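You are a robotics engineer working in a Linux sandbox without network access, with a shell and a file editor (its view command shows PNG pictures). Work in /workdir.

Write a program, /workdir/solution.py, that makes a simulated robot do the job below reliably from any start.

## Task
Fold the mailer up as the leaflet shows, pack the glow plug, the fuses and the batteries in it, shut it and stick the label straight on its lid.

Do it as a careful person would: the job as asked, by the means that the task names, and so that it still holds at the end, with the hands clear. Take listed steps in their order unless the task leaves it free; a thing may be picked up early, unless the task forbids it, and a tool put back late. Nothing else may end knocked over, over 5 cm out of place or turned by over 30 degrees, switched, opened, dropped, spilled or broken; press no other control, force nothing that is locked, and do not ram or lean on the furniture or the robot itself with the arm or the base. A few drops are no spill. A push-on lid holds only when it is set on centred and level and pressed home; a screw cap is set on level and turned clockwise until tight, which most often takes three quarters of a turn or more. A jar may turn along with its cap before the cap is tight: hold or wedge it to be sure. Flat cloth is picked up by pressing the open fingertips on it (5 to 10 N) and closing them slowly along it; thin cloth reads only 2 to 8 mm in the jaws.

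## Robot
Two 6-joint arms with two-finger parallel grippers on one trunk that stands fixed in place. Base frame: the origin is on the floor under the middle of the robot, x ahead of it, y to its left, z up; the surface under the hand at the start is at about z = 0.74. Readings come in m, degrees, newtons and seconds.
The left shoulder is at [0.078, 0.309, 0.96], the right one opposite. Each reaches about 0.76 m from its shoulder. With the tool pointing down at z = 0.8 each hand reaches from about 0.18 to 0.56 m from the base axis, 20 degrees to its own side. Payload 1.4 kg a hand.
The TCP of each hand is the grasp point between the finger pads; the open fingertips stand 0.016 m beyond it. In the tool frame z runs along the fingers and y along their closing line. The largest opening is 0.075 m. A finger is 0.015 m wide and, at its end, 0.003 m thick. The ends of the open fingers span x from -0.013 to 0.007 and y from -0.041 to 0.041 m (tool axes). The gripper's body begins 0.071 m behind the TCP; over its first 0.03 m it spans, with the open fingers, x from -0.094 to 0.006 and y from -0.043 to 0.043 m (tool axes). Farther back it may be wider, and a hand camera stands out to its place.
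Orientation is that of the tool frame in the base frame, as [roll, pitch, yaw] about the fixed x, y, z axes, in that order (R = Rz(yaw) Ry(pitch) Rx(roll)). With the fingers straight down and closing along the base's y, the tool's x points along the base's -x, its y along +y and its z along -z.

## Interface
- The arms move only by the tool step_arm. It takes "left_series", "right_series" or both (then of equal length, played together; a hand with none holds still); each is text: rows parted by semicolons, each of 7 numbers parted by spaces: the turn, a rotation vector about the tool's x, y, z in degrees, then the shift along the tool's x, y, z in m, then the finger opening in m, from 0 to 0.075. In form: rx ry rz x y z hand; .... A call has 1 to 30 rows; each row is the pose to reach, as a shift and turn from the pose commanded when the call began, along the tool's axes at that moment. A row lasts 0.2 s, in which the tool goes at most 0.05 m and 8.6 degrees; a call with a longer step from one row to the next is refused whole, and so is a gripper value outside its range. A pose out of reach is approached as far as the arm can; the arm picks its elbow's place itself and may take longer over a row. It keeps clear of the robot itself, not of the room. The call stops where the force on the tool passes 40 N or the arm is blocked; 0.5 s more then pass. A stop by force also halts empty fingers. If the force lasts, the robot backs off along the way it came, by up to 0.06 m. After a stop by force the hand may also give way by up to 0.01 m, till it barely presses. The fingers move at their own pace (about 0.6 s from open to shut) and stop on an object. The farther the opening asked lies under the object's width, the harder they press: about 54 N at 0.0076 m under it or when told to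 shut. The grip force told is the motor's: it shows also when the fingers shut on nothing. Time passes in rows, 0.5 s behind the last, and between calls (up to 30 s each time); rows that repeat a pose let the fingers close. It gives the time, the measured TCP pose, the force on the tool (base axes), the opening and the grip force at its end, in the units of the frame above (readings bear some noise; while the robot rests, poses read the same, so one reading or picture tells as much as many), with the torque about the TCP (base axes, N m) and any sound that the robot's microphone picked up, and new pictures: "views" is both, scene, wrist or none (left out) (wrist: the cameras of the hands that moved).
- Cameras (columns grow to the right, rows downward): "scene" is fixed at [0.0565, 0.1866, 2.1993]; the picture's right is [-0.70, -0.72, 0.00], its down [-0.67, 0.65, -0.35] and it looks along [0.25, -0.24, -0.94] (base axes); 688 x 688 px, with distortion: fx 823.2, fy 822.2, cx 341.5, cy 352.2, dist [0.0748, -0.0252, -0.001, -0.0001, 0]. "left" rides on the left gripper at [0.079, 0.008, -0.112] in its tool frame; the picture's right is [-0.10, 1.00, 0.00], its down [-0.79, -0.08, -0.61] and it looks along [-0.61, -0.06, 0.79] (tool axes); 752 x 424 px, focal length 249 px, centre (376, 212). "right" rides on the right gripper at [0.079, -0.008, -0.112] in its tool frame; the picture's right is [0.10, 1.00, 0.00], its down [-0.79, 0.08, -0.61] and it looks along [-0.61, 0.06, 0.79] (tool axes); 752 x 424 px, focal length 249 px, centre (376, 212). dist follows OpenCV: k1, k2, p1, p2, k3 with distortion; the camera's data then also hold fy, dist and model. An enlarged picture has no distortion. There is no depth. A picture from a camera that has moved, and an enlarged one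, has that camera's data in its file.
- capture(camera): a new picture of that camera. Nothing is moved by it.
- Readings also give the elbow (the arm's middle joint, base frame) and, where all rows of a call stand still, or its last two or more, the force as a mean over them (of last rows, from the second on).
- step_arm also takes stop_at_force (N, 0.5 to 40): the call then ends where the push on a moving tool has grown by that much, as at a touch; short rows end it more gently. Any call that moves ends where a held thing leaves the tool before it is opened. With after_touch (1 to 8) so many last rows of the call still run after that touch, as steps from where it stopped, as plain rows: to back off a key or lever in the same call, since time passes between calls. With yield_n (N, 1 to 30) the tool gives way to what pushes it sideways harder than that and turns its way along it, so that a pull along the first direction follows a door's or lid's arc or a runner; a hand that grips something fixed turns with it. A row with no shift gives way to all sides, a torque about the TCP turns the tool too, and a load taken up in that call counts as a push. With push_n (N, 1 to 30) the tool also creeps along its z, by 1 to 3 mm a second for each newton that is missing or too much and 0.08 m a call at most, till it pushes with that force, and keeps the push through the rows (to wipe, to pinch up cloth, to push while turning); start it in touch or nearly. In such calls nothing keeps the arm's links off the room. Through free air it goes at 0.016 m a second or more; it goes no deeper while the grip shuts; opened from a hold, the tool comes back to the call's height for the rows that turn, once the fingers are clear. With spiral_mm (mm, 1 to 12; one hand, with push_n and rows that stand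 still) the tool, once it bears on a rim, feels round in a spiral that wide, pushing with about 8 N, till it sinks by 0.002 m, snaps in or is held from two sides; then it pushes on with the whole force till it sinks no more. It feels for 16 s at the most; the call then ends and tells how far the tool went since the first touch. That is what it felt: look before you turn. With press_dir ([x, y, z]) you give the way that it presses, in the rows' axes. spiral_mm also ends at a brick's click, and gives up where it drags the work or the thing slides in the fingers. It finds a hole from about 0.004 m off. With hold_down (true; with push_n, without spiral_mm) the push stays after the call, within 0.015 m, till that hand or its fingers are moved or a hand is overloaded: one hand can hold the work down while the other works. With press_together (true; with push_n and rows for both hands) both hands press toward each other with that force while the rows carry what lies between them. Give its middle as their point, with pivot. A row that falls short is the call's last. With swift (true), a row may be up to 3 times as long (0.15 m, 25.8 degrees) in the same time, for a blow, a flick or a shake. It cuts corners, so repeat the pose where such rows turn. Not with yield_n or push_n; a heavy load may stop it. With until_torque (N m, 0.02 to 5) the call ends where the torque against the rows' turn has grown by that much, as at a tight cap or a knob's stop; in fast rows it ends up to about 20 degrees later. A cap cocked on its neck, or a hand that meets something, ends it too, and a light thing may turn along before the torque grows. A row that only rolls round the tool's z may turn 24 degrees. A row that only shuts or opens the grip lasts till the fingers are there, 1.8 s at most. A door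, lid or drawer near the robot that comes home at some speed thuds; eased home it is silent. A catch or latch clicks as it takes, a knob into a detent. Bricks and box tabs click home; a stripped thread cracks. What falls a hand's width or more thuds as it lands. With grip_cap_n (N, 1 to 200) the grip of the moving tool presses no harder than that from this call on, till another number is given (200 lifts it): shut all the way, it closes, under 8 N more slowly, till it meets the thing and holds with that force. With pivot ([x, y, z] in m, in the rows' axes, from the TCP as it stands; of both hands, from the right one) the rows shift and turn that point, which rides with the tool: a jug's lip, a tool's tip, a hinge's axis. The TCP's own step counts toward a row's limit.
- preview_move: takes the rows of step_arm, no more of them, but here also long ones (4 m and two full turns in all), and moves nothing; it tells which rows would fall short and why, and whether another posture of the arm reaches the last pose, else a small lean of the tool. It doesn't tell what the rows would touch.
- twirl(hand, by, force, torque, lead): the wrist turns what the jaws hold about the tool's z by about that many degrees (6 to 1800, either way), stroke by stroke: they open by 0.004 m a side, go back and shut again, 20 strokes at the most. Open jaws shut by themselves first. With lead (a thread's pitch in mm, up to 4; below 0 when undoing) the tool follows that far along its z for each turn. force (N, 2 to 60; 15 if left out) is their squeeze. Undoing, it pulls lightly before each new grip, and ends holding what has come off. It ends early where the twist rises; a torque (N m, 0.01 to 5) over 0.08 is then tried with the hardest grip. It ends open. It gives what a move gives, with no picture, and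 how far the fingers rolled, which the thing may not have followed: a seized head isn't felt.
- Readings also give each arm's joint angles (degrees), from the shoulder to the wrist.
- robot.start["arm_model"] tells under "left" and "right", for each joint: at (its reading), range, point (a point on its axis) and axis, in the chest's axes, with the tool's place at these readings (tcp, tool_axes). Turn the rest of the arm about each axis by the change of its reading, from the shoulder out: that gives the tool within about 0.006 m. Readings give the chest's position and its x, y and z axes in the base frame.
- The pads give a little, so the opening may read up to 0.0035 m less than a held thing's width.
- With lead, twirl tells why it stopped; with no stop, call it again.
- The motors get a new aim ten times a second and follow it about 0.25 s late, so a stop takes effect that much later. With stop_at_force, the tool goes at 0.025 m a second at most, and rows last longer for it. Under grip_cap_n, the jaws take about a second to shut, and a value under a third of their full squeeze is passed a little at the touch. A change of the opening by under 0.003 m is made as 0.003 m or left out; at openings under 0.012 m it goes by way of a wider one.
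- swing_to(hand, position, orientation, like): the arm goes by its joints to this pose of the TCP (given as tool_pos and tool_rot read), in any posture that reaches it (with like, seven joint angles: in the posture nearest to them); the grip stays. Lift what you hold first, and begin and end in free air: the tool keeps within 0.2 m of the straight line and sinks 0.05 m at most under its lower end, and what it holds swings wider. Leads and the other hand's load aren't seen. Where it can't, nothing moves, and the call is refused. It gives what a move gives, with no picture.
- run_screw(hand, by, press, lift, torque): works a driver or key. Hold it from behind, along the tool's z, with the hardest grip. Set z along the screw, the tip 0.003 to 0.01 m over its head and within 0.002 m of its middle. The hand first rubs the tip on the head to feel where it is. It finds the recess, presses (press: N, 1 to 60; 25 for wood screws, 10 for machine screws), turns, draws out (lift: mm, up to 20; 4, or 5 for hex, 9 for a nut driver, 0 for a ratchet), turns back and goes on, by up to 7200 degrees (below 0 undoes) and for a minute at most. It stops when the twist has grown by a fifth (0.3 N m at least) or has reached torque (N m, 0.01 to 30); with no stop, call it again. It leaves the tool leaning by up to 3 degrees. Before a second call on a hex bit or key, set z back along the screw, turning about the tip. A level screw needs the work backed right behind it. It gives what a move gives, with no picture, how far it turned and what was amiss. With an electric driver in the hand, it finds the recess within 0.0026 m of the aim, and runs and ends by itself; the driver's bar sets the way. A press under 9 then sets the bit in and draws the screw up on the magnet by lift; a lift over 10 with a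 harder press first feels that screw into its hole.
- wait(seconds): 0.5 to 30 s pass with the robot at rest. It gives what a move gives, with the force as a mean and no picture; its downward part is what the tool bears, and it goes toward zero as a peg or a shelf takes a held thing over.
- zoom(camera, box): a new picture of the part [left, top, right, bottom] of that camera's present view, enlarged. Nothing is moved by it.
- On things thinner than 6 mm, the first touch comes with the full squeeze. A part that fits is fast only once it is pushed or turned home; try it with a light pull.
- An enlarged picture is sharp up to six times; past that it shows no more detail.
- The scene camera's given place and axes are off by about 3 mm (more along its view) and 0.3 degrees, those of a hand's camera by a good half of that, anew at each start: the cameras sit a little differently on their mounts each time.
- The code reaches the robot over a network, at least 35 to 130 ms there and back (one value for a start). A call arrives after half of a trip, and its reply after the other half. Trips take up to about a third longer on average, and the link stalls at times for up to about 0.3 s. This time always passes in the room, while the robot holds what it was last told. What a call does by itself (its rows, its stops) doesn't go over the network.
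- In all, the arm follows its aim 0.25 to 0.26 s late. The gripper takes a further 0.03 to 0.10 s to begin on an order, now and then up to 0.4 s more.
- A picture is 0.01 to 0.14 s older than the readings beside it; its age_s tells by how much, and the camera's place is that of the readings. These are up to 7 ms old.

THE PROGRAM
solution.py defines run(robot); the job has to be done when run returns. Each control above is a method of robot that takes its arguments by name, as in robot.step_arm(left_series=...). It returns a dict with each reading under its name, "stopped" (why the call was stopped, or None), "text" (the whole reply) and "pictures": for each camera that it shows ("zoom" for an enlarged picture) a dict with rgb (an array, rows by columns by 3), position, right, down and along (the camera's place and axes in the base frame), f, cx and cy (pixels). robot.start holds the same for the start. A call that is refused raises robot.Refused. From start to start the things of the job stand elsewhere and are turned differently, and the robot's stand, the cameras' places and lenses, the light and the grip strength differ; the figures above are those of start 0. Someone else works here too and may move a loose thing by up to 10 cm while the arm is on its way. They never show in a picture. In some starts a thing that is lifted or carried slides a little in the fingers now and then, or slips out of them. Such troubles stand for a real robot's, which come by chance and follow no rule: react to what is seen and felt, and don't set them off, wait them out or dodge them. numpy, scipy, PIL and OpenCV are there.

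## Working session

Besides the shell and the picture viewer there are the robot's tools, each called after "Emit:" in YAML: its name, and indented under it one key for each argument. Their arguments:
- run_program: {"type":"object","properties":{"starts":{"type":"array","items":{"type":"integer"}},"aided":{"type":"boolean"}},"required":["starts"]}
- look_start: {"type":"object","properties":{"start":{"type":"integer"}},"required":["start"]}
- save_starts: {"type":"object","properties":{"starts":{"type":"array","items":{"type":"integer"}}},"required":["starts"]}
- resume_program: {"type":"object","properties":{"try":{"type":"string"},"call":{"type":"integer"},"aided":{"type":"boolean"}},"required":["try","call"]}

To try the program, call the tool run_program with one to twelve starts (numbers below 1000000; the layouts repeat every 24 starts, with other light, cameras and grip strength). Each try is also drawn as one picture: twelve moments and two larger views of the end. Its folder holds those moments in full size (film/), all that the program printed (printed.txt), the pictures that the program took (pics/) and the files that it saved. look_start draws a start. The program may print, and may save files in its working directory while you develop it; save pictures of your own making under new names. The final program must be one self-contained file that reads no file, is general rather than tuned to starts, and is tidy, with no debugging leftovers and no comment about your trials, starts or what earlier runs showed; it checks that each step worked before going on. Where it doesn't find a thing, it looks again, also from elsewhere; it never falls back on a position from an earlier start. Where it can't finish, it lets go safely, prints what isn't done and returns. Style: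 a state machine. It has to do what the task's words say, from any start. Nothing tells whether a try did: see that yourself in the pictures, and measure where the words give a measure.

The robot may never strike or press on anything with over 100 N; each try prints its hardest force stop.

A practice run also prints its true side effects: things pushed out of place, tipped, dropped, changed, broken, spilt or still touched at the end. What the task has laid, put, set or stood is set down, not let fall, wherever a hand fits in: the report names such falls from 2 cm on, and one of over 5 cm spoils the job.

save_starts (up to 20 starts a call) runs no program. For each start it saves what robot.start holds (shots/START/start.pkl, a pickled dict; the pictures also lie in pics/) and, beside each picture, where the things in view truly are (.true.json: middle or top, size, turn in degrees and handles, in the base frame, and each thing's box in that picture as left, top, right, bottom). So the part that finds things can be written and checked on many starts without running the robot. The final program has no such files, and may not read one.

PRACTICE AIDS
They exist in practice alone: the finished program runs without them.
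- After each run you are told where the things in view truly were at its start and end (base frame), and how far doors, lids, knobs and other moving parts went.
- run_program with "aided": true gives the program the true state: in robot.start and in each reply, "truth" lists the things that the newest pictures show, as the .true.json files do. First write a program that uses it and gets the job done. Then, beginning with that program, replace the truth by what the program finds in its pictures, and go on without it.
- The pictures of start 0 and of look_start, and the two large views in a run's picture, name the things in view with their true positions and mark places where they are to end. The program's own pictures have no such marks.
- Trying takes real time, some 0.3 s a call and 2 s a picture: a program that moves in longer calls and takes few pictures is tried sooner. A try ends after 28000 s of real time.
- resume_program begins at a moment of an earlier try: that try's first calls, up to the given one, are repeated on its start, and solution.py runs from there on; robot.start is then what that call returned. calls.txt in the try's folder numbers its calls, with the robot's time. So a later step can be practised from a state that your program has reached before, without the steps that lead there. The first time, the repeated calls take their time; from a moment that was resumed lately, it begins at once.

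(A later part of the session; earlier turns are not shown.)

```bash
cd /workdir; cat src/50_plan.py; cat src/60_job.py
```

```text
# ---------------------------------------------------------------- room to work in

CLOSING_PLACE = flat_pose(420, -10, -90)
AMPLE, ENOUGH = 24, 11              # the margin that a move is planned with, and that it is still made with


def legs(*stops):
    """Poses, close together, that lead from each stop to the next."""
    poses = [stops[0]]
    for A, B in zip(stops, stops[1:]):
        distance, angle = gap(A, B)
        poses += [blend(A, B, t) for t in np.linspace(0, 1, int(np.ceil(max(distance / 22, angle / 6) - 0.05)) + 1)[1:]]
    return poses


def card_points(angles, poses):
    """Points on the edges of the mailer in each of these poses."""
    X = edge_places(angles, slice(None, None, 4), np.zeros(len(EDGE_PANEL[::4])))[0]
    return np.array([apply(M, X) for M in poses])


class Planner(Packer):
    """Finds the places at which the mailer can be worked on, and the ways to get it there and the cartons out of the way."""

    def __init__(self, robot):
        super().__init__(robot)
        self.side = 1           # where the lid lies while the front and the back wall are raised
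        self.sites = {}         # by the name of a move: the mailer's place for it, and the points that it sweeps

    def swept(self, M, keys, angles):
        return np.vstack([self.hand[sign].body(M @ T) for sign, T in keys] + [card_points(angles, [M])[0]])

    def margin(self, M, keys, angles=None):
        """How well hands reach these poses with the mailer at M, and keep off the shelf and the feeder."""
        margins = []
        for sign, T in keys:
            arm = self.hand[sign]
            q = arm.posture(M @ T)
            if q is None:
                return -100
            margins.append(3 * np.minimum(q - arm.low, arm.high - q).min())
        X = self.swept(M, keys, angles or self.angles)
        return min(*margins, shelf_distance(X), self.label.distance(X).min())

    def site(self, moves, places, start):
        """The place at which the most of these moves can be made in a row, and their number."""
        def merit(M):
            margins = []
            for move in moves:
                margins.append(self.margin(M, move.keys, move.bend.rest))
                if margins[-1] < AMPLE:
                    break
            good = [margin for margin in margins if margin >= AMPLE]
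            distance, angle = gap(start, M)
            return len(good), min(good + [45] if good else margins) - distance / 12 - angle

        (count, _), M = max(((merit(M), M) for M in places), key=lambda entry: entry[0])
        return M, max(count, 1)

    def plan(self):
        """Chooses the mailer's places for all moves up to the rolled sides."""
        M = self.mailer.M
        self.near, self.far = min(self.near, M[0, 3] - 30), max(self.far, card_points(self.angles, [M])[..., 0].max() + 5)
        options = []
        for side in (1, -1):
            moves, angles = rehearse(self.angles, lambda angles: wall_move(angles, side, self.front_enough))
            places = [flat_pose(405, y, 90 - 90 * side) for y in range(-80, 161, 20)]
            first, count = self.site(moves, places, M) if moves else (M, 0)
            options.append(((count, -gap(M, first)[1]), side, moves, places))
        _, self.side, moves, places = max(options, key=lambda option: option[0])
        if moves:
            angles['back'] = min(angles['back'], 57)        # the lid's weight draws it back
        stages = [(moves, places), (rehearse(angles, lambda angles: ear_move(angles) or side_move(angles))[0],
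                                    [flat_pose(x, y, -90) for x in (400, 420) for y in range(40, 201, 20)])]
        for moves, places in stages:
            while moves:
                goal, count = self.site(moves, places, M)
                way = card_points(moves[0].bend.rest, self.course(M, goal, moves[0].bend.rest)).reshape(-1, 3)
                for move in moves[:count]:
                    X = np.vstack([way, self.swept(goal, move.keys, move.bend.rest)])
                    self.sites[move.name], way = (goal, X[X[:, 2] < 50]), way[:0]
                LOG('site', goal[:2, 3], bearing(goal[:3, 0]), [(short(move.bend.crease), move.goal, int(self.margin(goal, move.keys, move.bend.rest))) for move in moves[:count]])
                M, moves = goal, moves[count:]

    def course(self, M, goal, angles):
        """The mailer's poses on its way to a goal. Without a handle it slides or turns, and turns only where there is room."""
        def about(pivot):
            return [T @ inv(MIDDLE) for T in legs(start, pose(pivot, start[:3, :3]), pose(pivot, end[:3, :3]), end)]

        if has_handle(angles):
            return legs(M, goal)
        start, end = M @ MIDDLE, goal @ MIDDLE
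        distance, angle = gap(M, goal)
        if angle < (12 if distance > 25 else 4):
            return legs(M, shifted(M, (goal - M)[:3, 3]))
        pivots = [T[:3, 3] for T in (start, end) if 380 < T[0, 3] < 475 and -60 < T[1, 3] < 170]
        options = []
        for pivot in pivots + [(x, y, 0) for x in (390, 415, 440, 465) for y in range(-40, 161, 25)]:
            poses = about(pivot)
            X = card_points(angles, poses)
            lack = (np.maximum(0, 28 - self.label.distance(X).min(1)) + np.maximum(0, X[..., 0].max(1) - self.far)
                    + np.maximum(0, 160 - X[..., 0].min(1)))
            slides = [np.linalg.norm(T[:3, 3] - pivot) > 14 for T in (start, end)]
            options.append((len(poses) + 12 * sum(slides) + lack.sum() / 2, poses if slides[0] else about(start[:3, 3])))
        return min(options, key=lambda option: option[0])[1]

    def in_the_way(self, X):
        return [carton for carton in self.cartons if not carton.packed and carton.T is not None and carton.distance(X).min() < 24]

    def way_out(self, carton, zone, later):
        """What it costs to get a carton out of a zone, and better out of a later one too; and the action that does it.

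        It is dragged, or lifted if another one lies in its way.
        """
        card = card_points(self.angles, [self.mailer.M])[0]
        others = np.vstack([other.rim() for other in self.cartons if other is not carton and other.T is not None] + [UP * 1000])
        least = [min(limit, carton.distance(X).min() - 1) for X, limit in ((card, 6), (others, 12))]
        options = []
        for x in range(int(np.clip(carton.T[0, 3], 310, 365)), 580, 22):
            for y in range(170, 525, 22):
                way = legs(carton.T, pose([x, y, carton.height], carton.T[:3, :3]))
                near = [np.array([carton.distance(X, T).min() for T in way]) for X in (card, others)]
                if len(way) > 1 and near[0].min() >= max(least[0], 0.5):
                    lacks = [(38 - carton.distance(X, way[-1]).min()) * weight for X, weight in ((zone, 30), (later, 5), (others, 10))]
                    blocked = near[1].min() < least[1]
                    options.append((22 * len(way) + np.maximum(lacks, 0).sum() + 300 * blocked, blocked, way))
        for cost, blocked, way in sorted(options, key=lambda option: option[0])[:40]:
            if blocked and (G := self.carton_grasp(carton, carton.T, way[-1])) is not None:
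                LOG('lift', carton.name, way[0][:2, 3], way[-1][:2, 3], round(cost))
                return cost, lambda: self.pick(carton, G, way[-1])
            if self.carton_grasp(carton, way[-1]) is not None and (poses := self.dragging(carton, way)):
                LOG('drag', carton.name, way[0][:2, 3], way[-1][:2, 3], round(cost), 'blocked' * int(blocked))
                return cost + 300 * blocked, lambda: self.drag(carton, poses)
        return np.inf, None

    def label_plan(self, tried):
        """The way of holding the label, and the mailer's place, that leave the most room for peeling and laying it.

        The ways that have been tried in vain count for less.
        """
        M, options = self.mailer.M, []
        places = [M] + [pose([425, y, 0], M[:3, :3]) for y in (0, -45, -90, -130)]
        for style in [(camera, lean, tilt) for tilt in (56, 45, 35) for camera in (180, 0) for lean in (0, 20, -20, 40, -40)]:
            poses = [self.label.T @ stage[end][0] for stage in peeling(style) for end in (0, -1)]
            postures = [self.right.posture(T) for T in poses]
            if any(q is None for q in postures):
                continue
            reach = min(3 * np.minimum(postures - self.right.low, self.right.high - postures).min(),
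                        shelf_distance(np.vstack([self.right.body(T, HAND_POINTS * [1, 1.35, 1]) for T in poses])))
            keys = [(1, T) for T in laying(style)[::3] + [shifted(laying(style)[0], UP * 45), BESIDE_LABEL]]
            keys += [(-1, T) for T in (on_label(3, 35), on_label(3, -36), shifted(on_label(3, 35), UP * 60))]
            hands = apart(self.left.body(M @ on_label(-8, 36)), self.right.body(M @ laying(style)[-1]))
            for place in places:
                merit = min(reach, self.margin(place, keys), hands - 25, 30) - gap(M, place)[0] / 25 - abs(style[1]) / 8 - (56 - style[2]) ** 2 / 40
                options.append((merit - 3 * tried.count(style), style, place))
        if not options:
            raise Trouble('the label is out of reach')
        LOG('label plan', max(options, key=lambda option: option[0])[:2])
        return max(options, key=lambda option: option[0])[1:]


# ---------------------------------------------------------------- the job

class GiveUp(Exception):
    """A step has failed too often."""


class Job(Planner):
    """The state machine. Each state does one thing and names the next state; take_stock goes by what has been seen."""

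    def __init__(self, robot):
        super().__init__(robot)
        self.attempts = Counter()
        self.wanted = None          # the course on which the mailer is to be moved
        self.leeway = 1             # scales how far the mailer may lie from where it is wanted
        self.blocking = None        # the cartons to be moved, and the zone that they are to leave
        self.inspected = False
        self.packing = False        # whether a carton in the hand is on its way into the mailer
        self.styles = []            # the ways in which the label has been taken, the present one last
        self.label_state = 'on the feeder'

    def run(self):
        state = 'survey'
        try:
            while state != 'done':
                state = self.step(state)
        except GiveUp as reason:
            print('Stopped:', reason)
            self.leave()
        for _, work in self.undone():
            print('Not done:', work)

    def step(self, state):
        try:
            return getattr(self, state)()
        except (Trouble, ValueError, self.rig.robot.Refused) as trouble:
            LOG('TROUBLE', state, repr(trouble), __import__('traceback').format_exc() if isinstance(trouble, ValueError) else '')
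            self.leeway = 0.4 if isinstance(trouble, OutOfReach) else self.leeway
            self.attempt('trouble in ' + state, 8, str(trouble))
            return 'recover'

    def attempt(self, name, limit, reason='it does not succeed'):
        """Counts an attempt at something, and tells how many went before."""
        self.attempts[name] += 1
        if self.attempts[name] > limit:
            raise GiveUp('%s: %s' % (name, reason))
        return self.attempts[name] - 1

    def undone(self):
        """The states whose work is not done, in their order, each with its work."""
        angles, shut = self.angles, self.angles['lid'] > 80
        steps = [('raise_walls', 'raising the front and the back wall', wall_move(angles, self.side, self.front_enough)),
                 ('fold_ears', 'folding the ears in', ear_move(angles)),
                 ('seat_tabs', 'pressing the tabs home', self.unseated()),
                 ('roll_sides', 'rolling the side walls in', side_move(angles)),
                 ('pack', 'packing the goods', not all(carton.packed for carton in self.cartons)),
                 ('fold_wings', 'folding the wings of the lid', not shut and wing_move(angles, self.wings_enough)),
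                 ('fold_flap', 'folding the tuck flap', not shut and angles['flap'] < 42),
                 ('shut_lid', 'shutting the lid', not shut),
                 ('peel_label', 'peeling the label off', self.label_state == 'on the feeder'),
                 ('lay_label', 'laying the label on the lid', self.label_state in ('on the feeder', 'in the hand')),
                 ('smooth_label', 'sticking the label down straight', self.label_state != 'stuck')]
        return [(state, work) for state, work, pending in steps if pending]

    def unseated(self):
        return [sign for sign in SIDES if rolled(self.angles, sign) and self.tabs[sign] < 2]

    def take_stock(self):
        if self.load:
            return 'set_carton_in' if self.packing and self.lies_at(CLOSING_PLACE, 50, 14) else 'put_carton_back'
        return (self.undone() + [('finish', '')])[0][0]

    # -------- getting ready

    def survey(self):
        pictures = {name: Picture(data, name, self.rig.arms.get(name)) for name, data in self.rig.robot.start['pictures'].items()}
        self.mailer.place(450, 0, 0)
        self.mailer.place(*self.mailer.search(pictures['scene'], (450, 0, 0), 200, 180), 6, 3)
        self.mailer.observe(pictures['scene'])
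        self.mailer.observe(pictures['left'], pictures['right'])
        for thing in self.things:
            self.spot(thing, pictures['scene'])
        for arm in self.hand.values():
            self.rig.swing_to(arm, arm.posture(pose([330, 250 * arm.side, 170], attitude(150 * arm.side))))
        self.look()
        return 'lay_plan'

    def lay_plan(self):
        missing = [thing for thing in self.things if thing.T is None]
        if missing:
            self.find(*missing)
            self.park(self.left, self.right)
        self.plan()
        return 'take_stock'

    def head_for(self, goal, X=None):
        """The state that brings the mailer nearer to a goal, or clears the way there and the points X of cartons."""
        self.wanted = self.course(self.mailer.M, goal, self.angles)
        zone = card_points(self.angles, self.wanted).reshape(-1, 3)
        return self.clear(zone if X is None else np.vstack([zone, X])) or 'move_mailer'

    def clear(self, zone):
        """The state that clears a zone of cartons, or None if there are none in it."""
        self.blocking = self.in_the_way(zone), zone
        return 'move_carton' if self.blocking[0] else None

    def move_carton(self):
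        self.attempt('moving the cartons', 24)
        (cartons, zone), self.packing = self.blocking, False
        later = np.vstack([zone] + [X for name, (_, X) in self.sites.items() if name not in self.attempts and not self.inspected])
        _, action = min([self.way_out(carton, zone, later) for carton in cartons], key=lambda way: way[0])
        if action is None:
            raise Trouble('the %s cannot be moved' % cartons[0].name)
        if self.right.true_pose()[1, 3] > -150:
            self.park(self.right)
        action()
        return 'take_stock'

    def move_mailer(self):
        self.attempt('moving the mailer', 20)
        LOG('move', self.wanted[0][:2, 3], bearing(self.wanted[0][:3, 0]), '->', self.wanted[-1][:2, 3], bearing(self.wanted[-1][:3, 0]))
        course = self.wanted
        self.leeway = max(self.leeway, 1) + 0.25 if len(course) < 4 else 1
        if len(course) < 2:
            return 'take_stock'
        turns = [gap(A, B)[1] > 0.1 for A, B in zip(course, course[1:])]
        leg = course[:(turns + [not turns[0]]).index(not turns[0]) + 1]
        if has_handle(self.angles):
            self.steer(course)
        elif turns[0]:
            self.swivel(leg)
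        else:
            self.slide(leg)
        return 'take_stock'

    def lies_at(self, goal, distance, angle):
        """Whether the mailer lies within these bounds of a goal. Small corrections widen them, and a lack of reach narrows them."""
        return (gap(self.mailer.M, goal) < np.array([distance, angle]) * self.leeway).all()

    def make_room(self, move):
        """The state that makes room for a move, or None if it can be made where the mailer lies."""
        if move.name not in self.sites:
            return 'lay_plan'
        M, goal = self.mailer.M, self.sites[move.name][0]
        if self.margin(goal, move.keys) < 3 and self.attempt('planning ' + move.name, np.inf) < 1:
            return 'lay_plan'
        needed = 0 if self.lies_at(goal, 12, 5) else ENOUGH / min(self.leeway, 1)
        if self.lies_at(goal, 6, 4) or self.lies_at(goal, np.inf, 13) and self.margin(M, move.keys) > needed:
            return self.clear(self.swept(M, move.keys, self.angles))
        return self.head_for(goal, self.swept(goal, move.keys, self.angles))

    def make_ready_to_close(self):
        """The state that brings the mailer to where it is packed and shut, or None if it is there."""
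        return None if self.lies_at(CLOSING_PLACE, 20, 7) or self.angles['lid'] > 25 else self.head_for(CLOSING_PLACE)

    # -------- folding

    def make(self, move):
        if state := self.make_room(move):
            return state
        self.attempt(move.name, 5)
        if isinstance(move.bend, Roll):
            self.roll(move)
        elif isinstance(move.bend, Prise):
            self.prise(move)
        else:
            self.fold(move)
        return self.check(move)

    def check(self, move):
        """Takes a second look at a crease that does not clearly show the angle that a move was to leave it at."""
        crease = move.bend.crease
        if abs(self.angles[crease] - move.bend.outcome(move.goal)[crease]) > 14 or self.mailer.doubt[crease] > 5:
            self.review(crease)
        return 'take_stock'

    def raise_walls(self):
        move = wall_move(self.angles, self.side, self.front_enough)
        if move.bend.crease == 'front' and self.attempts[move.name] > 2:
            self.front_enough = 55
        return self.make(move)

    def fold_ears(self):
        self.front_enough = 45      # handling the mailer lets the wall sag
        return self.make(ear_move(self.angles))

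    def roll_sides(self):
        return self.make(side_move(self.angles))

    def seat_tabs(self):
        """Tabs that have not been heard to click are pressed home. If they stay silent throughout, they were home."""
        sign = self.unseated()[0]
        before = self.attempt('the tabs on the ' + SIDES[sign], 9)
        if before == 3:
            self.relock(self.hand[sign], sign)
        else:
            self.seat(self.hand[sign], sign, (0, -26, 10)[before % 3])
        if before >= 6 and rolled(self.angles, sign):
            self.tabs[sign] = 2
            self.count_tabs(sign)
        return 'take_stock'

    # -------- packing

    def pack(self):
        if state := self.make_ready_to_close():
            return state
        loose = [carton for carton in self.cartons if not carton.packed]
        if not self.inspected or any(carton.T is None for carton in loose):
            self.park(self.left)
            self.go((self.right, self.at(shifted(on_wall(1), [60, -10, 90]))))
            self.find(*loose)
            self.inspected = True
        next_ones = loose[:1] if loose[0].in_front else loose
        for carton in next_ones:
            G = self.carton_grasp(carton, carton.T)
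            if G is not None:
                self.attempt('picking up the ' + carton.name, 8)
                self.packing = True
                self.pick(carton, G, carton.T)
                return 'take_stock'
        self.blocking = next_ones, card_points(self.angles, [self.mailer.M])[0]
        return 'move_carton'

    def set_carton_in(self):
        self.set_in()
        return 'check_packing'

    def put_carton_back(self):
        carton = self.load[0]
        self.put_back()
        self.find(carton)
        return 'take_stock'

    def check_packing(self):
        T = self.inspect()
        alone = not any(carton.packed for carton in self.cartons[1:])
        if T is not None and self.cartons[0].packed and alone and T[1, 3] > -24 and self.attempt('making room inside', 9) < 3:
            self.nudge(T)
            return 'check_packing'
        for carton in self.cartons:
            carton.T = None if carton.packed else carton.T
        return 'take_stock'

    # -------- shutting and labelling

    def fold_wings(self):
        if state := self.make_ready_to_close():
            return state
        move = wing_move(self.angles, self.wings_enough)
        if self.attempt(move.name, 7) % 2:
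            self.wings_enough -= 3
        self.fold(move)
        return self.check(move)

    def fold_flap(self):
        if state := self.make_ready_to_close():
            return state
        self.attempt('folding the flap', 4)
        self.review('flap')
        self.crease_flap(self.right, self.left, 1)
        return 'take_stock'

    def shut_lid(self):
        if state := self.make_ready_to_close():
            return state
        self.attempt('shutting the lid', 4)
        self.tuck(self.right, self.left, 1)
        return 'take_stock'

    def peel_label(self):
        style, place = self.label_plan(self.styles)
        if not self.lies_at(place, 20, 5):
            return self.head_for(place)
        self.attempt('peeling the label', 6)
        self.styles.append(style)
        self.park(self.left)
        if self.peel(style):
            self.label_state = 'in the hand'
        return 'take_stock'

    def lay_label(self):
        self.attempt('laying the label', 3)
        self.lay(self.styles[-1])
        self.label_state = 'on the lid'
        return 'take_stock'

    def smooth_label(self):
        self.attempt('smoothing the label', 2, 'it is not seen to lie straight on the lid')
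        self.smooth()
        T = self.label_on_lid()
        if T is not None and abs(wrap(bearing(T[:3, 0]), 180)) < 10:
            self.label_state = 'stuck'
        return 'take_stock'

    def finish(self):
        self.park(self.left, self.right)
        self.look()
        return 'take_stock' if self.undone() else 'done'

    # -------- when something has gone wrong

    def let_go(self, arm):
        """A hand that carries nothing eases off, opens if it grips the card, and backs away along its fingers."""
        path = Path(arm).to(arm.true_pose(), rows=2, within=np.inf)
        if arm.width > 1:
            path.grip(max(arm.opening, arm.width + 20)).dwell(3)
        back = np.clip(230 - path.pose[2, 3], 0, 85)
        self.rig.play(path.by(back * (UP / 4 - path.pose[:3, 2]), within=np.inf), grip_cap_n=200)
        self.rig.play(self.up(arm, 110))

    def recover(self):
        """Gets the hands clear and looks at everything afresh."""
        if self.load:
            self.rig.play(Path(self.left).grip(0).dwell(5), grip_cap_n=GENTLE)
            if self.left.width < 5:
                self.load, self.left.shape = None, HAND_POINTS
        busy = [self.left] * bool(self.load) + [self.right] * (self.label_state == 'in the hand')
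        for arm in self.hand.values():
            if arm not in busy:
                self.let_go(arm)
        self.mailer.disturb(10, 4)
        self.review(*[name for name in WALLS + ('lid', 'flap') if self.angles['back'] > 8])
        if not self.sites:
            return 'lay_plan'
        if self.load:
            return 'take_stock'
        if self.inspected and not all(carton.packed for carton in self.cartons):
            self.inspected = False
            return 'check_packing'
        self.find(*[carton for carton in self.cartons if not carton.packed])
        return 'take_stock'

    def leave(self):
        """Sets down what is held, and takes the hands away."""
        try:
            if self.load:
                self.put_back()
            for arm in self.hand.values():
                self.let_go(arm)
            self.park(self.left, self.right)
        except (Trouble, self.rig.robot.Refused) as trouble:
            print('The hands are not clear:', trouble)


def run(robot):
    Job(robot).run()
```

```bash
cd /workdir; cat src/45_goods.py; head -60 /tmp/dry/start3/log.txt | cut -c1-200; cat dev/dry.py
```

```text
# ---------------------------------------------------------------- handling the cartons and the label

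GENTLE = 12     # the grip on a carton
OVERVIEW = pose([0, -25, 95], attitude(180, (180, 12), (-90, 16)))
LABEL_POINTS = np.array([(x, 0, z) for x in (-35, 0, 35) for z in (35, 65)])      # on the label in the fingers
PLACES_TO_SEARCH = [(470, 300), (290, 230), (290, 470), (480, 500), (660, 380), (620, 140)]      # on a hand's own side


def peeling(style):
    """The hand's poses and openings, in the label's frame, stage by stage.

    It looks at the label twice, gets one finger under its free end, lifts that, shuts on it and peels it off.
    """
    def lower_finger_at(tip, opening):
        return pose(tip + across * opening / 2, R), opening

    camera, lean, tilt = style
    R = attitude(camera, (0, lean), (-90, tilt))
    down, across = np.array([0, sin(tilt), -cos(tilt)]), np.array([0, cos(tilt), sin(tilt)])
    grasp, under = np.array([0, -28, 1]), [0, -42, 0] + 17 * down
    return [[(pose(grasp + UP * up - R[:, 2] * back, R), 54)] for back, up in ((40, 42), (28, 9))] + [
        [lower_finger_at(under - 11 * across, 54)],
        [lower_finger_at(under, 54)] + [lower_finger_at(grasp, opening) for opening in (54, 44, 34, 24, 14)],
        [(pose(grasp + v, R), 0) for v in ([0, 0, 0], [0, 0, 15], [0, -8, 35], [0, -30, 62], [0, -42, 100])]]


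def laying(style):
    """The poses that lay the label on the lid, far end first. It bends askew over fingertips that lean."""
    camera, lean, _ = style
    return [flat_pose(0, 0, lean * abs(lean) / 400)
            @ pose([0, 44 - 67 * cos(slope), LID + 1 + 67 * sin(slope)], attitude(camera, (0, lean), (-90, tilt)))
            for slope, tilt in ((49, 45), (35, 48), (20, 50), (4, 52))]


def on_label(x, y):
    return standing(attitude(180, (180, 50)), x, y, LID)


BESIDE_LABEL = standing(leaning(25, 30, 1), 70, 0, LID)


class Packer(Worker):
    """Handles the cartons, with the left hand, and the label, with the right one. Their poses are in the base frame."""

    def __init__(self, robot):
        super().__init__(robot)
        self.load = None        # the carton in the left hand, and the hand's pose for setting it on the table

    def spot(self, thing, picture):
        """Notes where a picture just taken shows a thing, and tells whether it does."""
        C = self.mailer.camera(picture)
        T = thing.sight(picture, C)
        LOG('  spot', thing.name, picture.camera, None if T is None else (T[:3, 3], round(bearing(T[:3, 0]))))
        if T is None or not (180 < T[0, 3] < 850 and abs(T[1, 3]) < 680) or picture.camera != 'scene' and gap(C, T)[0] > 600:
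            return False
        thing.T = T @ flat_pose(0, 0, 180) if thing is not self.label and thing.T is not None and T[:3, 0] @ thing.T[:3, 0] < 0 else T
        return True

    def viewpoint(self, arm, place):
        """A free pose from which a hand's camera has this place in the middle of its view, or None."""
        home = bearing(arm.points[0] - place)
        for lean, camera in product((0, 15, 30, 45), (0, 50, -50)):
            R = attitude(home + camera, (home, lean))
            T = pose(place - R[:, 2] * 180, R)
            if arm.posture(T) is not None and self.clearance(arm, [T]) > 25:
                return T
        return None

    def find(self, *things):
        """Seeks things from where the cameras are, then over where they were last seen, then all over the table."""
        for camera in ('scene',) + HANDS if things else ():
            picture = self.rig.picture(camera)
            things = [thing for thing in things if not self.spot(thing, picture)]
            if not things:
                return
        for thing in things:
            arm = self.right if thing is self.label else self.left
            places = [] if thing.T is None else [thing.T[:3, 3]]
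            for place in places + [np.array([x, y * arm.side, thing.height]) for x, y in PLACES_TO_SEARCH]:
                if (T := self.viewpoint(arm, place)) is not None:
                    self.go((arm, T), height=120)
                    if any(self.spot(thing, self.rig.picture(camera)) for camera in (arm.name, 'scene')):
                        break
            else:
                raise Trouble('the %s cannot be found' % thing.name)

    def close_in(self, arm, thing, T, opening, height=100):
        """Takes a hand to a pose near a thing and looks at it from there. Tells whether it lies where it was thought to.

        What twice shows only from further off is taken to lie where it shows from there.
        """
        before = thing.T
        self.go((arm, T), height=height)
        self.rig.play(Path(arm).grip(opening).dwell(3 if opening else 1))
        thing.overlooked = 0 if self.spot(thing, self.rig.picture(arm.name)) else thing.overlooked + 1
        if thing.overlooked % 3:
            self.rig.play(self.up(arm, height))
            self.find(thing)
            return False
        return gap(before, thing.T)[0] < 35 and gap(before, thing.T)[1] < 15

    def dragging(self, carton, way):
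        """The poses in which shut fingers can drag a carton along a way, or None."""
        arm = self.left
        home = bearing(arm.points[0] - way[0][:3, 3])
        for lean in (15, 0, 30, 42, 54):
            for camera in (0, 50, -50, 95, -95):
                R = attitude(home + camera, (home, lean))
                poses = [standing(R, *T[:2, 3], carton.size[2]) for T in way]
                keys = [raised(poses[0], 80), *poses[::3], poses[-1], raised(poses[-1], 80)]
                if (all(arm.posture(T) is not None and shelf_distance(arm.body(T)) > 30 for T in keys)
                        and self.clearance(arm, keys, UPPER_POINTS, carton) > 14):
                    return poses
        return None

    def drag(self, carton, poses):
        """Slides a carton over the table with a fingertip that passes these poses."""
        arm, before = self.left, carton.T
        if not self.close_in(arm, carton, raised(poses[0], 75), 0):
            return
        poses = [shifted(T, (carton.T - before)[:3, 3] * [1, 1, 0]) for T in poses]
        self.land((arm, poses))
        start = arm.true_pose()
        self.haul((arm, poses), down=DRAG)
        carton.T = shifted(carton.T, (arm.true_pose() - start)[:3, 3] * [1, 1, 0])
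        LOG('dragged', carton.T[:3, 3], arm.true_pose()[2, 3])
        self.lift_off(arm)
        if not self.spot(carton, self.rig.picture(arm.name)):
            self.find(carton)

    def carton_grasp(self, carton, *places):
        """The best grasp, in its own frame, on a carton in all of these poses; or None if there is none."""
        arm, found = self.left, []
        fingers = np.vstack([finger_points(carton.size[1] + 22)[::3], HAND_POINTS])
        for lean in carton.leans:
            for camera in (0, 180):
                G = standing(attitude(camera, (camera, lean)), 0, 0, 4 - carton.height)
                poses = [shifted(T @ G, UP * z) for T in places for z in (0, 40, 90)]
                if all(arm.posture(step) is not None for step in poses):
                    found.append((min(self.clearance(arm, poses, fingers, carton), 14), -len(found), G))
        return max(found)[2] if found and max(found)[0] > 6 else None

    def pick(self, carton, G, rest):
        """Takes hold of a carton. rest is the pose in which it is to be set down if it does not go into the mailer."""
        arm, width = self.left, carton.size[1]
        if not self.close_in(arm, carton, shifted(carton.T @ G, UP * 70), width + 24):
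            return
        T = carton.T @ G
        for z in (22, 0):
            self.rig.play(Path(arm).to(shifted(T, UP * z), rows=3))
            self.rig.settle(arm, shifted(T, UP * z), 2)
        self.rig.play(Path(arm).grip(0).dwell(6), grip_cap_n=GENTLE)
        LOG('gripped', carton.name, arm.width, apply(inv(carton.T), arm.true_pose()[:3, 3]))
        if abs(arm.width - width + 1) > 5:
            raise Trouble('the %s was missed' % carton.name)
        arm.shape = np.vstack([HAND_POINTS, apply(inv(G), carton.corners)])
        self.load, carton.T = (carton, rest @ G), None

    def unload(self, T):
        """Lowers the carton in the hand the last of the way to a pose, and opens the fingers."""
        arm, (carton, _) = self.left, self.load
        self.rig.play(Path(arm).to(T, step=8).by(NO_FORCE, force=-UP * 1.5).dwell(), loaded=True)
        REP('set', arm)
        self.rig.play(Path(arm).to(arm.true_pose()).grip(carton.size[1] + 7).dwell(2))
        self.load, arm.shape = None, HAND_POINTS

    def put_back(self):
        """Sets the carton in the hand down on the table: at its place, or where there is room near it."""
        arm = self.left
        places = [shifted(self.load[1], [x, y, 0]) for y in (0, 60, 120) for x in (0, -60, 60) if y + self.load[1][1, 3] < 530]
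        places = [T for T in places if all(arm.posture(shifted(T, UP * z)) is not None for z in (0, 40))]
        T = max(places or [self.load[1]], key=lambda T: min(10, self.clearance(arm, [T, shifted(T, UP * 40)])))
        self.go((arm, shifted(T, UP * 40)), height=48, loaded=True)
        self.unload(T)
        self.rig.play(self.up(arm, 90))

    def set_in(self):
        """Sets the carton in the hand down at its place in the mailer."""
        arm, (carton, _) = self.left, self.load
        upper = np.vstack([finger_points(carton.size[1] + 6)[400:], UPPER_POINTS])

        def over(T, z):
            return shifted(T, [0, -max(0, z - 26) / 3, z])

        berths = [shifted(T, UP * (CARD + 1 - (arm.shape @ T[2, :3]).min())) for T in carton.berths()]
        T = max(berths, key=lambda T: min(7, self.clearance(arm, [self.at(over(T, z)) for z in range(0, 81, 10)], upper)))
        self.approach(90, (arm, over(T, 80)), loaded=True)
        for z in (62, 26):
            self.rig.play(Path(arm).to(self.at(over(T, z)), step=12), loaded=True)
            self.rig.settle(arm, self.at(over(T, z)), 2.5, 2)
        self.unload(self.at(T))
        self.rig.play(Path(arm).to(self.at(over(T, 26)), step=13).to(self.at(over(T, 85))))

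    def inspect(self):
        """Looks into the mailer, notes which cartons are in it, and tells the pose of the front one if it shows well."""
        self.approach(0, (self.left, OVERVIEW))
        picture = self.rig.picture('left')
        C = inv(self.mailer.M) @ self.mailer.camera(picture)
        for carton in self.cartons:
            carton.packed = carton.shows_inside(picture, C)
        T = self.cartons[0].sight(picture, pose(-UP * CARD) @ C)
        LOG('inside', [carton.packed for carton in self.cartons], None if T is None else (T[:3, 3], bearing(T[:3, 0])))
        return T

    def nudge(self, T):
        """Pushes the carton that has this pose in the mailer towards the front wall."""
        arm, x, y = self.left, np.clip(T[0, 3], -15, 15), min(T[1, 3] + 21, 22)
        behind = standing(attitude(180, (180, 12), (-90, np.interp(y, [0, 18], [20, 28]))), x, y, CARD + 4)
        pushed = standing(attitude(180, (180, 12), (-90, 13)), x, -15, CARD + 4)
        self.rig.play(Path(arm).to(self.at(shifted(behind, [0, -14, 70]))).to(self.at(shifted(behind, UP * 28)), step=14))
        self.rig.settle(arm, self.at(shifted(behind, UP * 28)), 2)
        self.rig.play(Path(arm).to(self.at(behind), step=8).dwell().to(self.at(pushed), step=6))
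        self.rig.settle(arm, self.at(pushed), 3, 2)
        REP('pushed', arm)
        self.rig.play(Path(arm).by(self.way([0, 7, 0])).by(UP * 25).to(self.at(OVERVIEW)))

    def peel(self, style):
        """Takes the label by its free end and peels it off the feeder. Tells whether it has come off."""
        def through(stage, step):
            path = Path(arm)
            for T, opening in stage:
                path.grip(opening).to(label.T @ T, step=step)
            return path

        arm, label = self.right, self.label
        far, near, astride, taking, lifting = peeling(style)
        if not self.close_in(arm, label, label.T @ far[0][0], far[0][1], 150):
            return False
        self.rig.play(through(near, 12))
        self.spot(label, self.rig.picture(arm.name))
        self.rig.play(through(astride, 12))
        self.rig.settle(arm, label.T @ astride[0][0], 2)
        LOG(dev_snap('astride'))
        self.rig.play(through(taking, 5), grip_cap_n=200)
        LOG(dev_snap('taken'))
        self.rig.play(through(lifting[:1], 4).dwell(3))
        LOG(dev_snap('shut'))
        self.rig.play(through(lifting[1:], 8))
        LOG('peeled', arm.width, dev_snap('peeled'))
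        picture = self.rig.picture(arm.name)
        if Label(on_feeder=False).sight(picture, self.mailer.camera(picture)) is not None:
            return False
        arm.shape = np.vstack([HAND_POINTS, LABEL_POINTS])
        return True

    def lay(self, style):
        """Lays the label in the fingers on the lid, and lets it go while the other hand holds it down."""
        arm, holder, poses = self.right, self.left, laying(style)
        self.rig.play(self.up(arm, 160))
        self.approach(0, (arm, shifted(poses[0], UP * 45)), (holder, shifted(on_label(-100, 45), UP * 60)))
        self.rig.play(Path(arm).to(self.at(shifted(poses[0], UP * 8)), rows=3))
        self.rig.settle(arm, self.at(shifted(poses[0], UP * 8)))
        for T in poses:
            self.rig.play(Path(arm).to(self.at(T), step=6))
        REP('laid', arm)
        self.rig.play(Path(holder).to(self.at(shifted(on_label(-8, 36), UP * 25))))
        self.hold(holder, on_label(-8, 36), 6)
        across = arm.true_pose()[:3, 1]
        path = Path(arm).grip(16).by(8 * across * np.sign(across[2]), rows=2).dwell(2)
        self.rig.play(path.by(self.way([0, -30, 0]), step=6).by(self.way([30, -20, 40])))
        arm.shape = HAND_POINTS

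    def smooth(self):
        """Strokes the label down from end to end, while the other hand holds the mailer."""
        arm, holder = self.left, self.right
        self.rig.play(self.up(arm, 85))
        self.approach(85, (arm, on_label(3, 35)), (holder, BESIDE_LABEL))
        self.hold(holder, BESIDE_LABEL, 16)
        self.hold(arm, on_label(3, 35), 7)
        self.rig.play(Path(arm).to(self.at(on_label(3, -36)), self.way([0, -0.5, -7]), step=10).dwell())
        REP('wiped', arm)
        self.withdraw(120, arm, holder)

    def label_on_lid(self):
        """The label's pose in the mailer's frame as the cameras show it on the lid, or None."""
        for camera in HANDS + ('scene',):
            picture = self.rig.picture(camera)
            T = Label(LID, on_feeder=False).sight(picture, inv(self.mailer.M) @ self.mailer.camera(picture))
            LOG('  on lid', camera, None if T is None else (T[:3, 3], bearing(T[:3, 0])))
            if T is not None and np.linalg.norm(T[:2, 3]) < 90:
                return T
        return None
  0.0   see1 s ok 477/47 d1,0,1 RF=80()
  0.0   see2 lr ok 630/19 d-2,1,-0 RF=1()
  0.0 -- survey > lay_plan | @463,121,-92 c1
  0.0 site [405. 120.] 0.0 [('fl', 42, 32), ('fr', 42, 32), ('ba', 131, 32), ('fr', 139, 32)]
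  0.0 site [420.  60.] -90.0 [('RB', 150, 35), ('RF', 150, 39), ('LB', 150, 29), ('LF', 150, 38)]
  0.0 site [420. 160.] -90.0 [('Rou', 17, 69), ('Lou', 17, 92), ('Rou', 70, 59), ('Rou', 250, 60), ('Lou', 70, 52), ('Lou', 250, 73)]
  0.0 -- lay_plan | @463,121,-92 c1
  0.0 lift fuses [605. 341.] [541. 522.] 520
  8.0 gripped fuses 40.0 [ 0.   0.  -0.1]
  8.0 -- move_carton | @463,121,-92 c11
 15.6 -- put_carton_back | @463,121,-92 c18
 15.6 lift fuses [605. 341.] [541. 522.] 520
 23.2 gripped fuses 40.0 [ 0.   0.  -0.1]
 23.2 -- move_carton | @463,121,-92 c28
 31.0 -- put_carton_back | @463,121,-92 c35
 31.0 lift fuses [605. 341.] [541. 522.] 520
 38.6 gripped fuses 40.0 [ 0.   0.  -0.1]
 38.6 -- move_carton | @463,121,-92 c45
 46.4 -- put_carton_back | @463,121,-92 c52
 46.4 lift fuses [605. 341.] [541. 522.] 520
 54.0 gripped fuses 40.0 [ 0.   0.  -0.1]
 54.0 -- move_carton | @463,121,-92 c62
 61.8 -- put_carton_back | @463,121,-92 c69
 61.8 lift fuses [605. 341.] [541. 522.] 520
 69.4 gripped fuses 40.0 [ 0.   0.  -0.1]
 69.4 -- move_carton | @463,121,-92 c79
 77.2 -- put_carton_back | @463,121,-92 c86
 77.2 lift fuses [605. 341.] [541. 522.] 520
 84.8 gripped fuses 40.0 [ 0.   0.  -0.1]
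 84.8 -- move_carton | @463,121,-92 c96
 92.6 -- put_carton_back | @463,121,-92 c103
 92.6 lift fuses [605. 341.] [541. 522.] 520
100.2 gripped fuses 40.0 [ 0.   0.  -0.1]
100.2 -- move_carton | @463,121,-92 c113
108.0 -- put_carton_back | @463,121,-92 c120
108.0 lift fuses [605. 341.] [541. 522.] 520
115.6 gripped fuses 40.0 [ 0.   0.  -0.1]
115.6 -- move_carton | @463,121,-92 c130
123.4 -- put_carton_back | @463,121,-92 c137
123.4 lift fuses [605. 341.] [541. 522.] 520
131.0 gripped fuses 40.0 [ 0.   0.  -0.1]
131.0 -- move_carton | @463,121,-92 c147
138.8 -- put_carton_back | @463,121,-92 c154
138.8 lift fuses [605. 341.] [541. 522.] 520
146.4 gripped fuses 40.0 [ 0.   0.  -0.1]
146.4 -- move_carton | @463,121,-92 c164
154.2 -- put_carton_back | @463,121,-92 c171
154.2 lift fuses [605. 341.] [541. 522.] 520
161.8 gripped fuses 40.0 [ 0.   0.  -0.1]
161.8 -- move_carton | @463,121,-92 c181
169.6 -- put_carton_back | @463,121,-92 c188
169.6 lift fuses [605. 341.] [541. 522.] 520
177.2 gripped fuses 40.0 [ 0.   0.  -0.1]
177.2 -- move_carton | @463,121,-92 c198
185.0 -- put_carton_back | @463,121,-92 c205
185.0 lift fuses [605. 341.] [541. 522.] 520
192.6 gripped fuses 40.0 [ 0.   0.  -0.1]
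192.6 -- move_carton | @463,121,-92 c215
200.4 -- put_carton_back | @463,121,-92 c222
200.4 lift fuses [605. 341.] [541. 522.] 520
# runs solution.py against a kinematic stand-in (no physics; looks are skipped)
import sys,os,pickle,glob,json,numpy as np
for n in map(int,sys.argv[1:]):
    d='/tmp/dry/start%d'%n;os.makedirs(d,exist_ok=True);os.chdir(d)
    G={};exec(compile(open('/tmp/sol_dry.py').read(),'solution.py','exec'),G);DEV=G['DEV']
    truth={t['name']:t for f in glob.glob('/workdir/shots/%d/pics/*.true.json'%(n%24)) for t in json.load(open(f))['things']}
    OPEN={'left':75,'right':75}
    class Robot:
        class Refused(Exception): pass
        def __init__(s):
            s.start=pickle.load(open('/workdir/shots/%d/start.pkl'%(n%24),'rb'));s.now={k:v for k,v in s.start.items() if k.startswith(('left_','right_','t'))and k!='text'};s.now['stopped']=None
        def step_arm(s,**k):
            for h in('left','right'):
                if h+'_series' in k: rows=len(k[h+'_series'].split(';'));OPEN[h]=float(k[h+'_series'].split()[-1])*1000
            if k.get('grip_cap_n')==25: DEV.worker.rig.clicks+=2
            s.now['t']+=.2*rows+.6;return dict(s.now)
        def capture(s,camera): return dict(s.now,pictures=s.start['pictures'])
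        def swing_to(s,**k): s.now['t']+=2;return dict(s.now)
        def zoom(s,**k): return dict(s.now)
        def wait(s,**k): return dict(s.now)
    DEV.pics=False;DEV.log=open('log.txt','w');DEV.dry=True
    def take(self,r):
        for a in self.arms.values():
            a.angles=a.aim-a.offset+G['GEAR_GIVE']*a.torques(a.aim,a.force);a.reading=a.forward(a.angles);a.width=max(OPEN[a.name],3);w=DEV.worker
            for c in w.cartons if w else []:
                if OPEN[a.name]==0 and (c.T is not None and np.linalg.norm(c.T[:3,3]-a.true_pose()[:3,3])<7 or w.load and w.load[0] is c and a is w.left): a.width=c.size[1]
        return r
    def sw(self,a,q): a.aim=q+a.offset;a.command=a.forward(q);take(self,None)
    def spot(self,th,p):
        if th.T is None: t=truth[th.name];th.T=G['pose'](np.array(t['centre'])*1000-G['UP']*740,G['turn'](G['UP']*t['yaw']))
        return True
    def inspect(self):
        self.approach(0,(self.left,G['OVERVIEW']))
        for c in self.cartons: c.packed=c.T is None
        return G['pose']([0,-30 if self.attempts['making room inside'] else -5,0])
    G['Packer'].spot=spot;G['Packer'].inspect=inspect;G['Packer'].label_on_lid=lambda s:np.eye(4);G['Label'].sight=lambda *a:None
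    G['Rig'].swing_to=sw;G['Rig'].take=take;G['Worker'].look=lambda *a,**k:None;G['REP']=lambda *a:None;G['Picture'].__init__,pi=(lambda s,d,c,a:pi(s,d,c,a) if DEV.t==0 else None),G['Picture'].__init__
    G['Tracker'].camera,tc=(lambda s,p,x=None:tc(s,p,x) if DEV.t==0 else np.eye(4)),G['Tracker'].camera
    G['run'](Robot())
```

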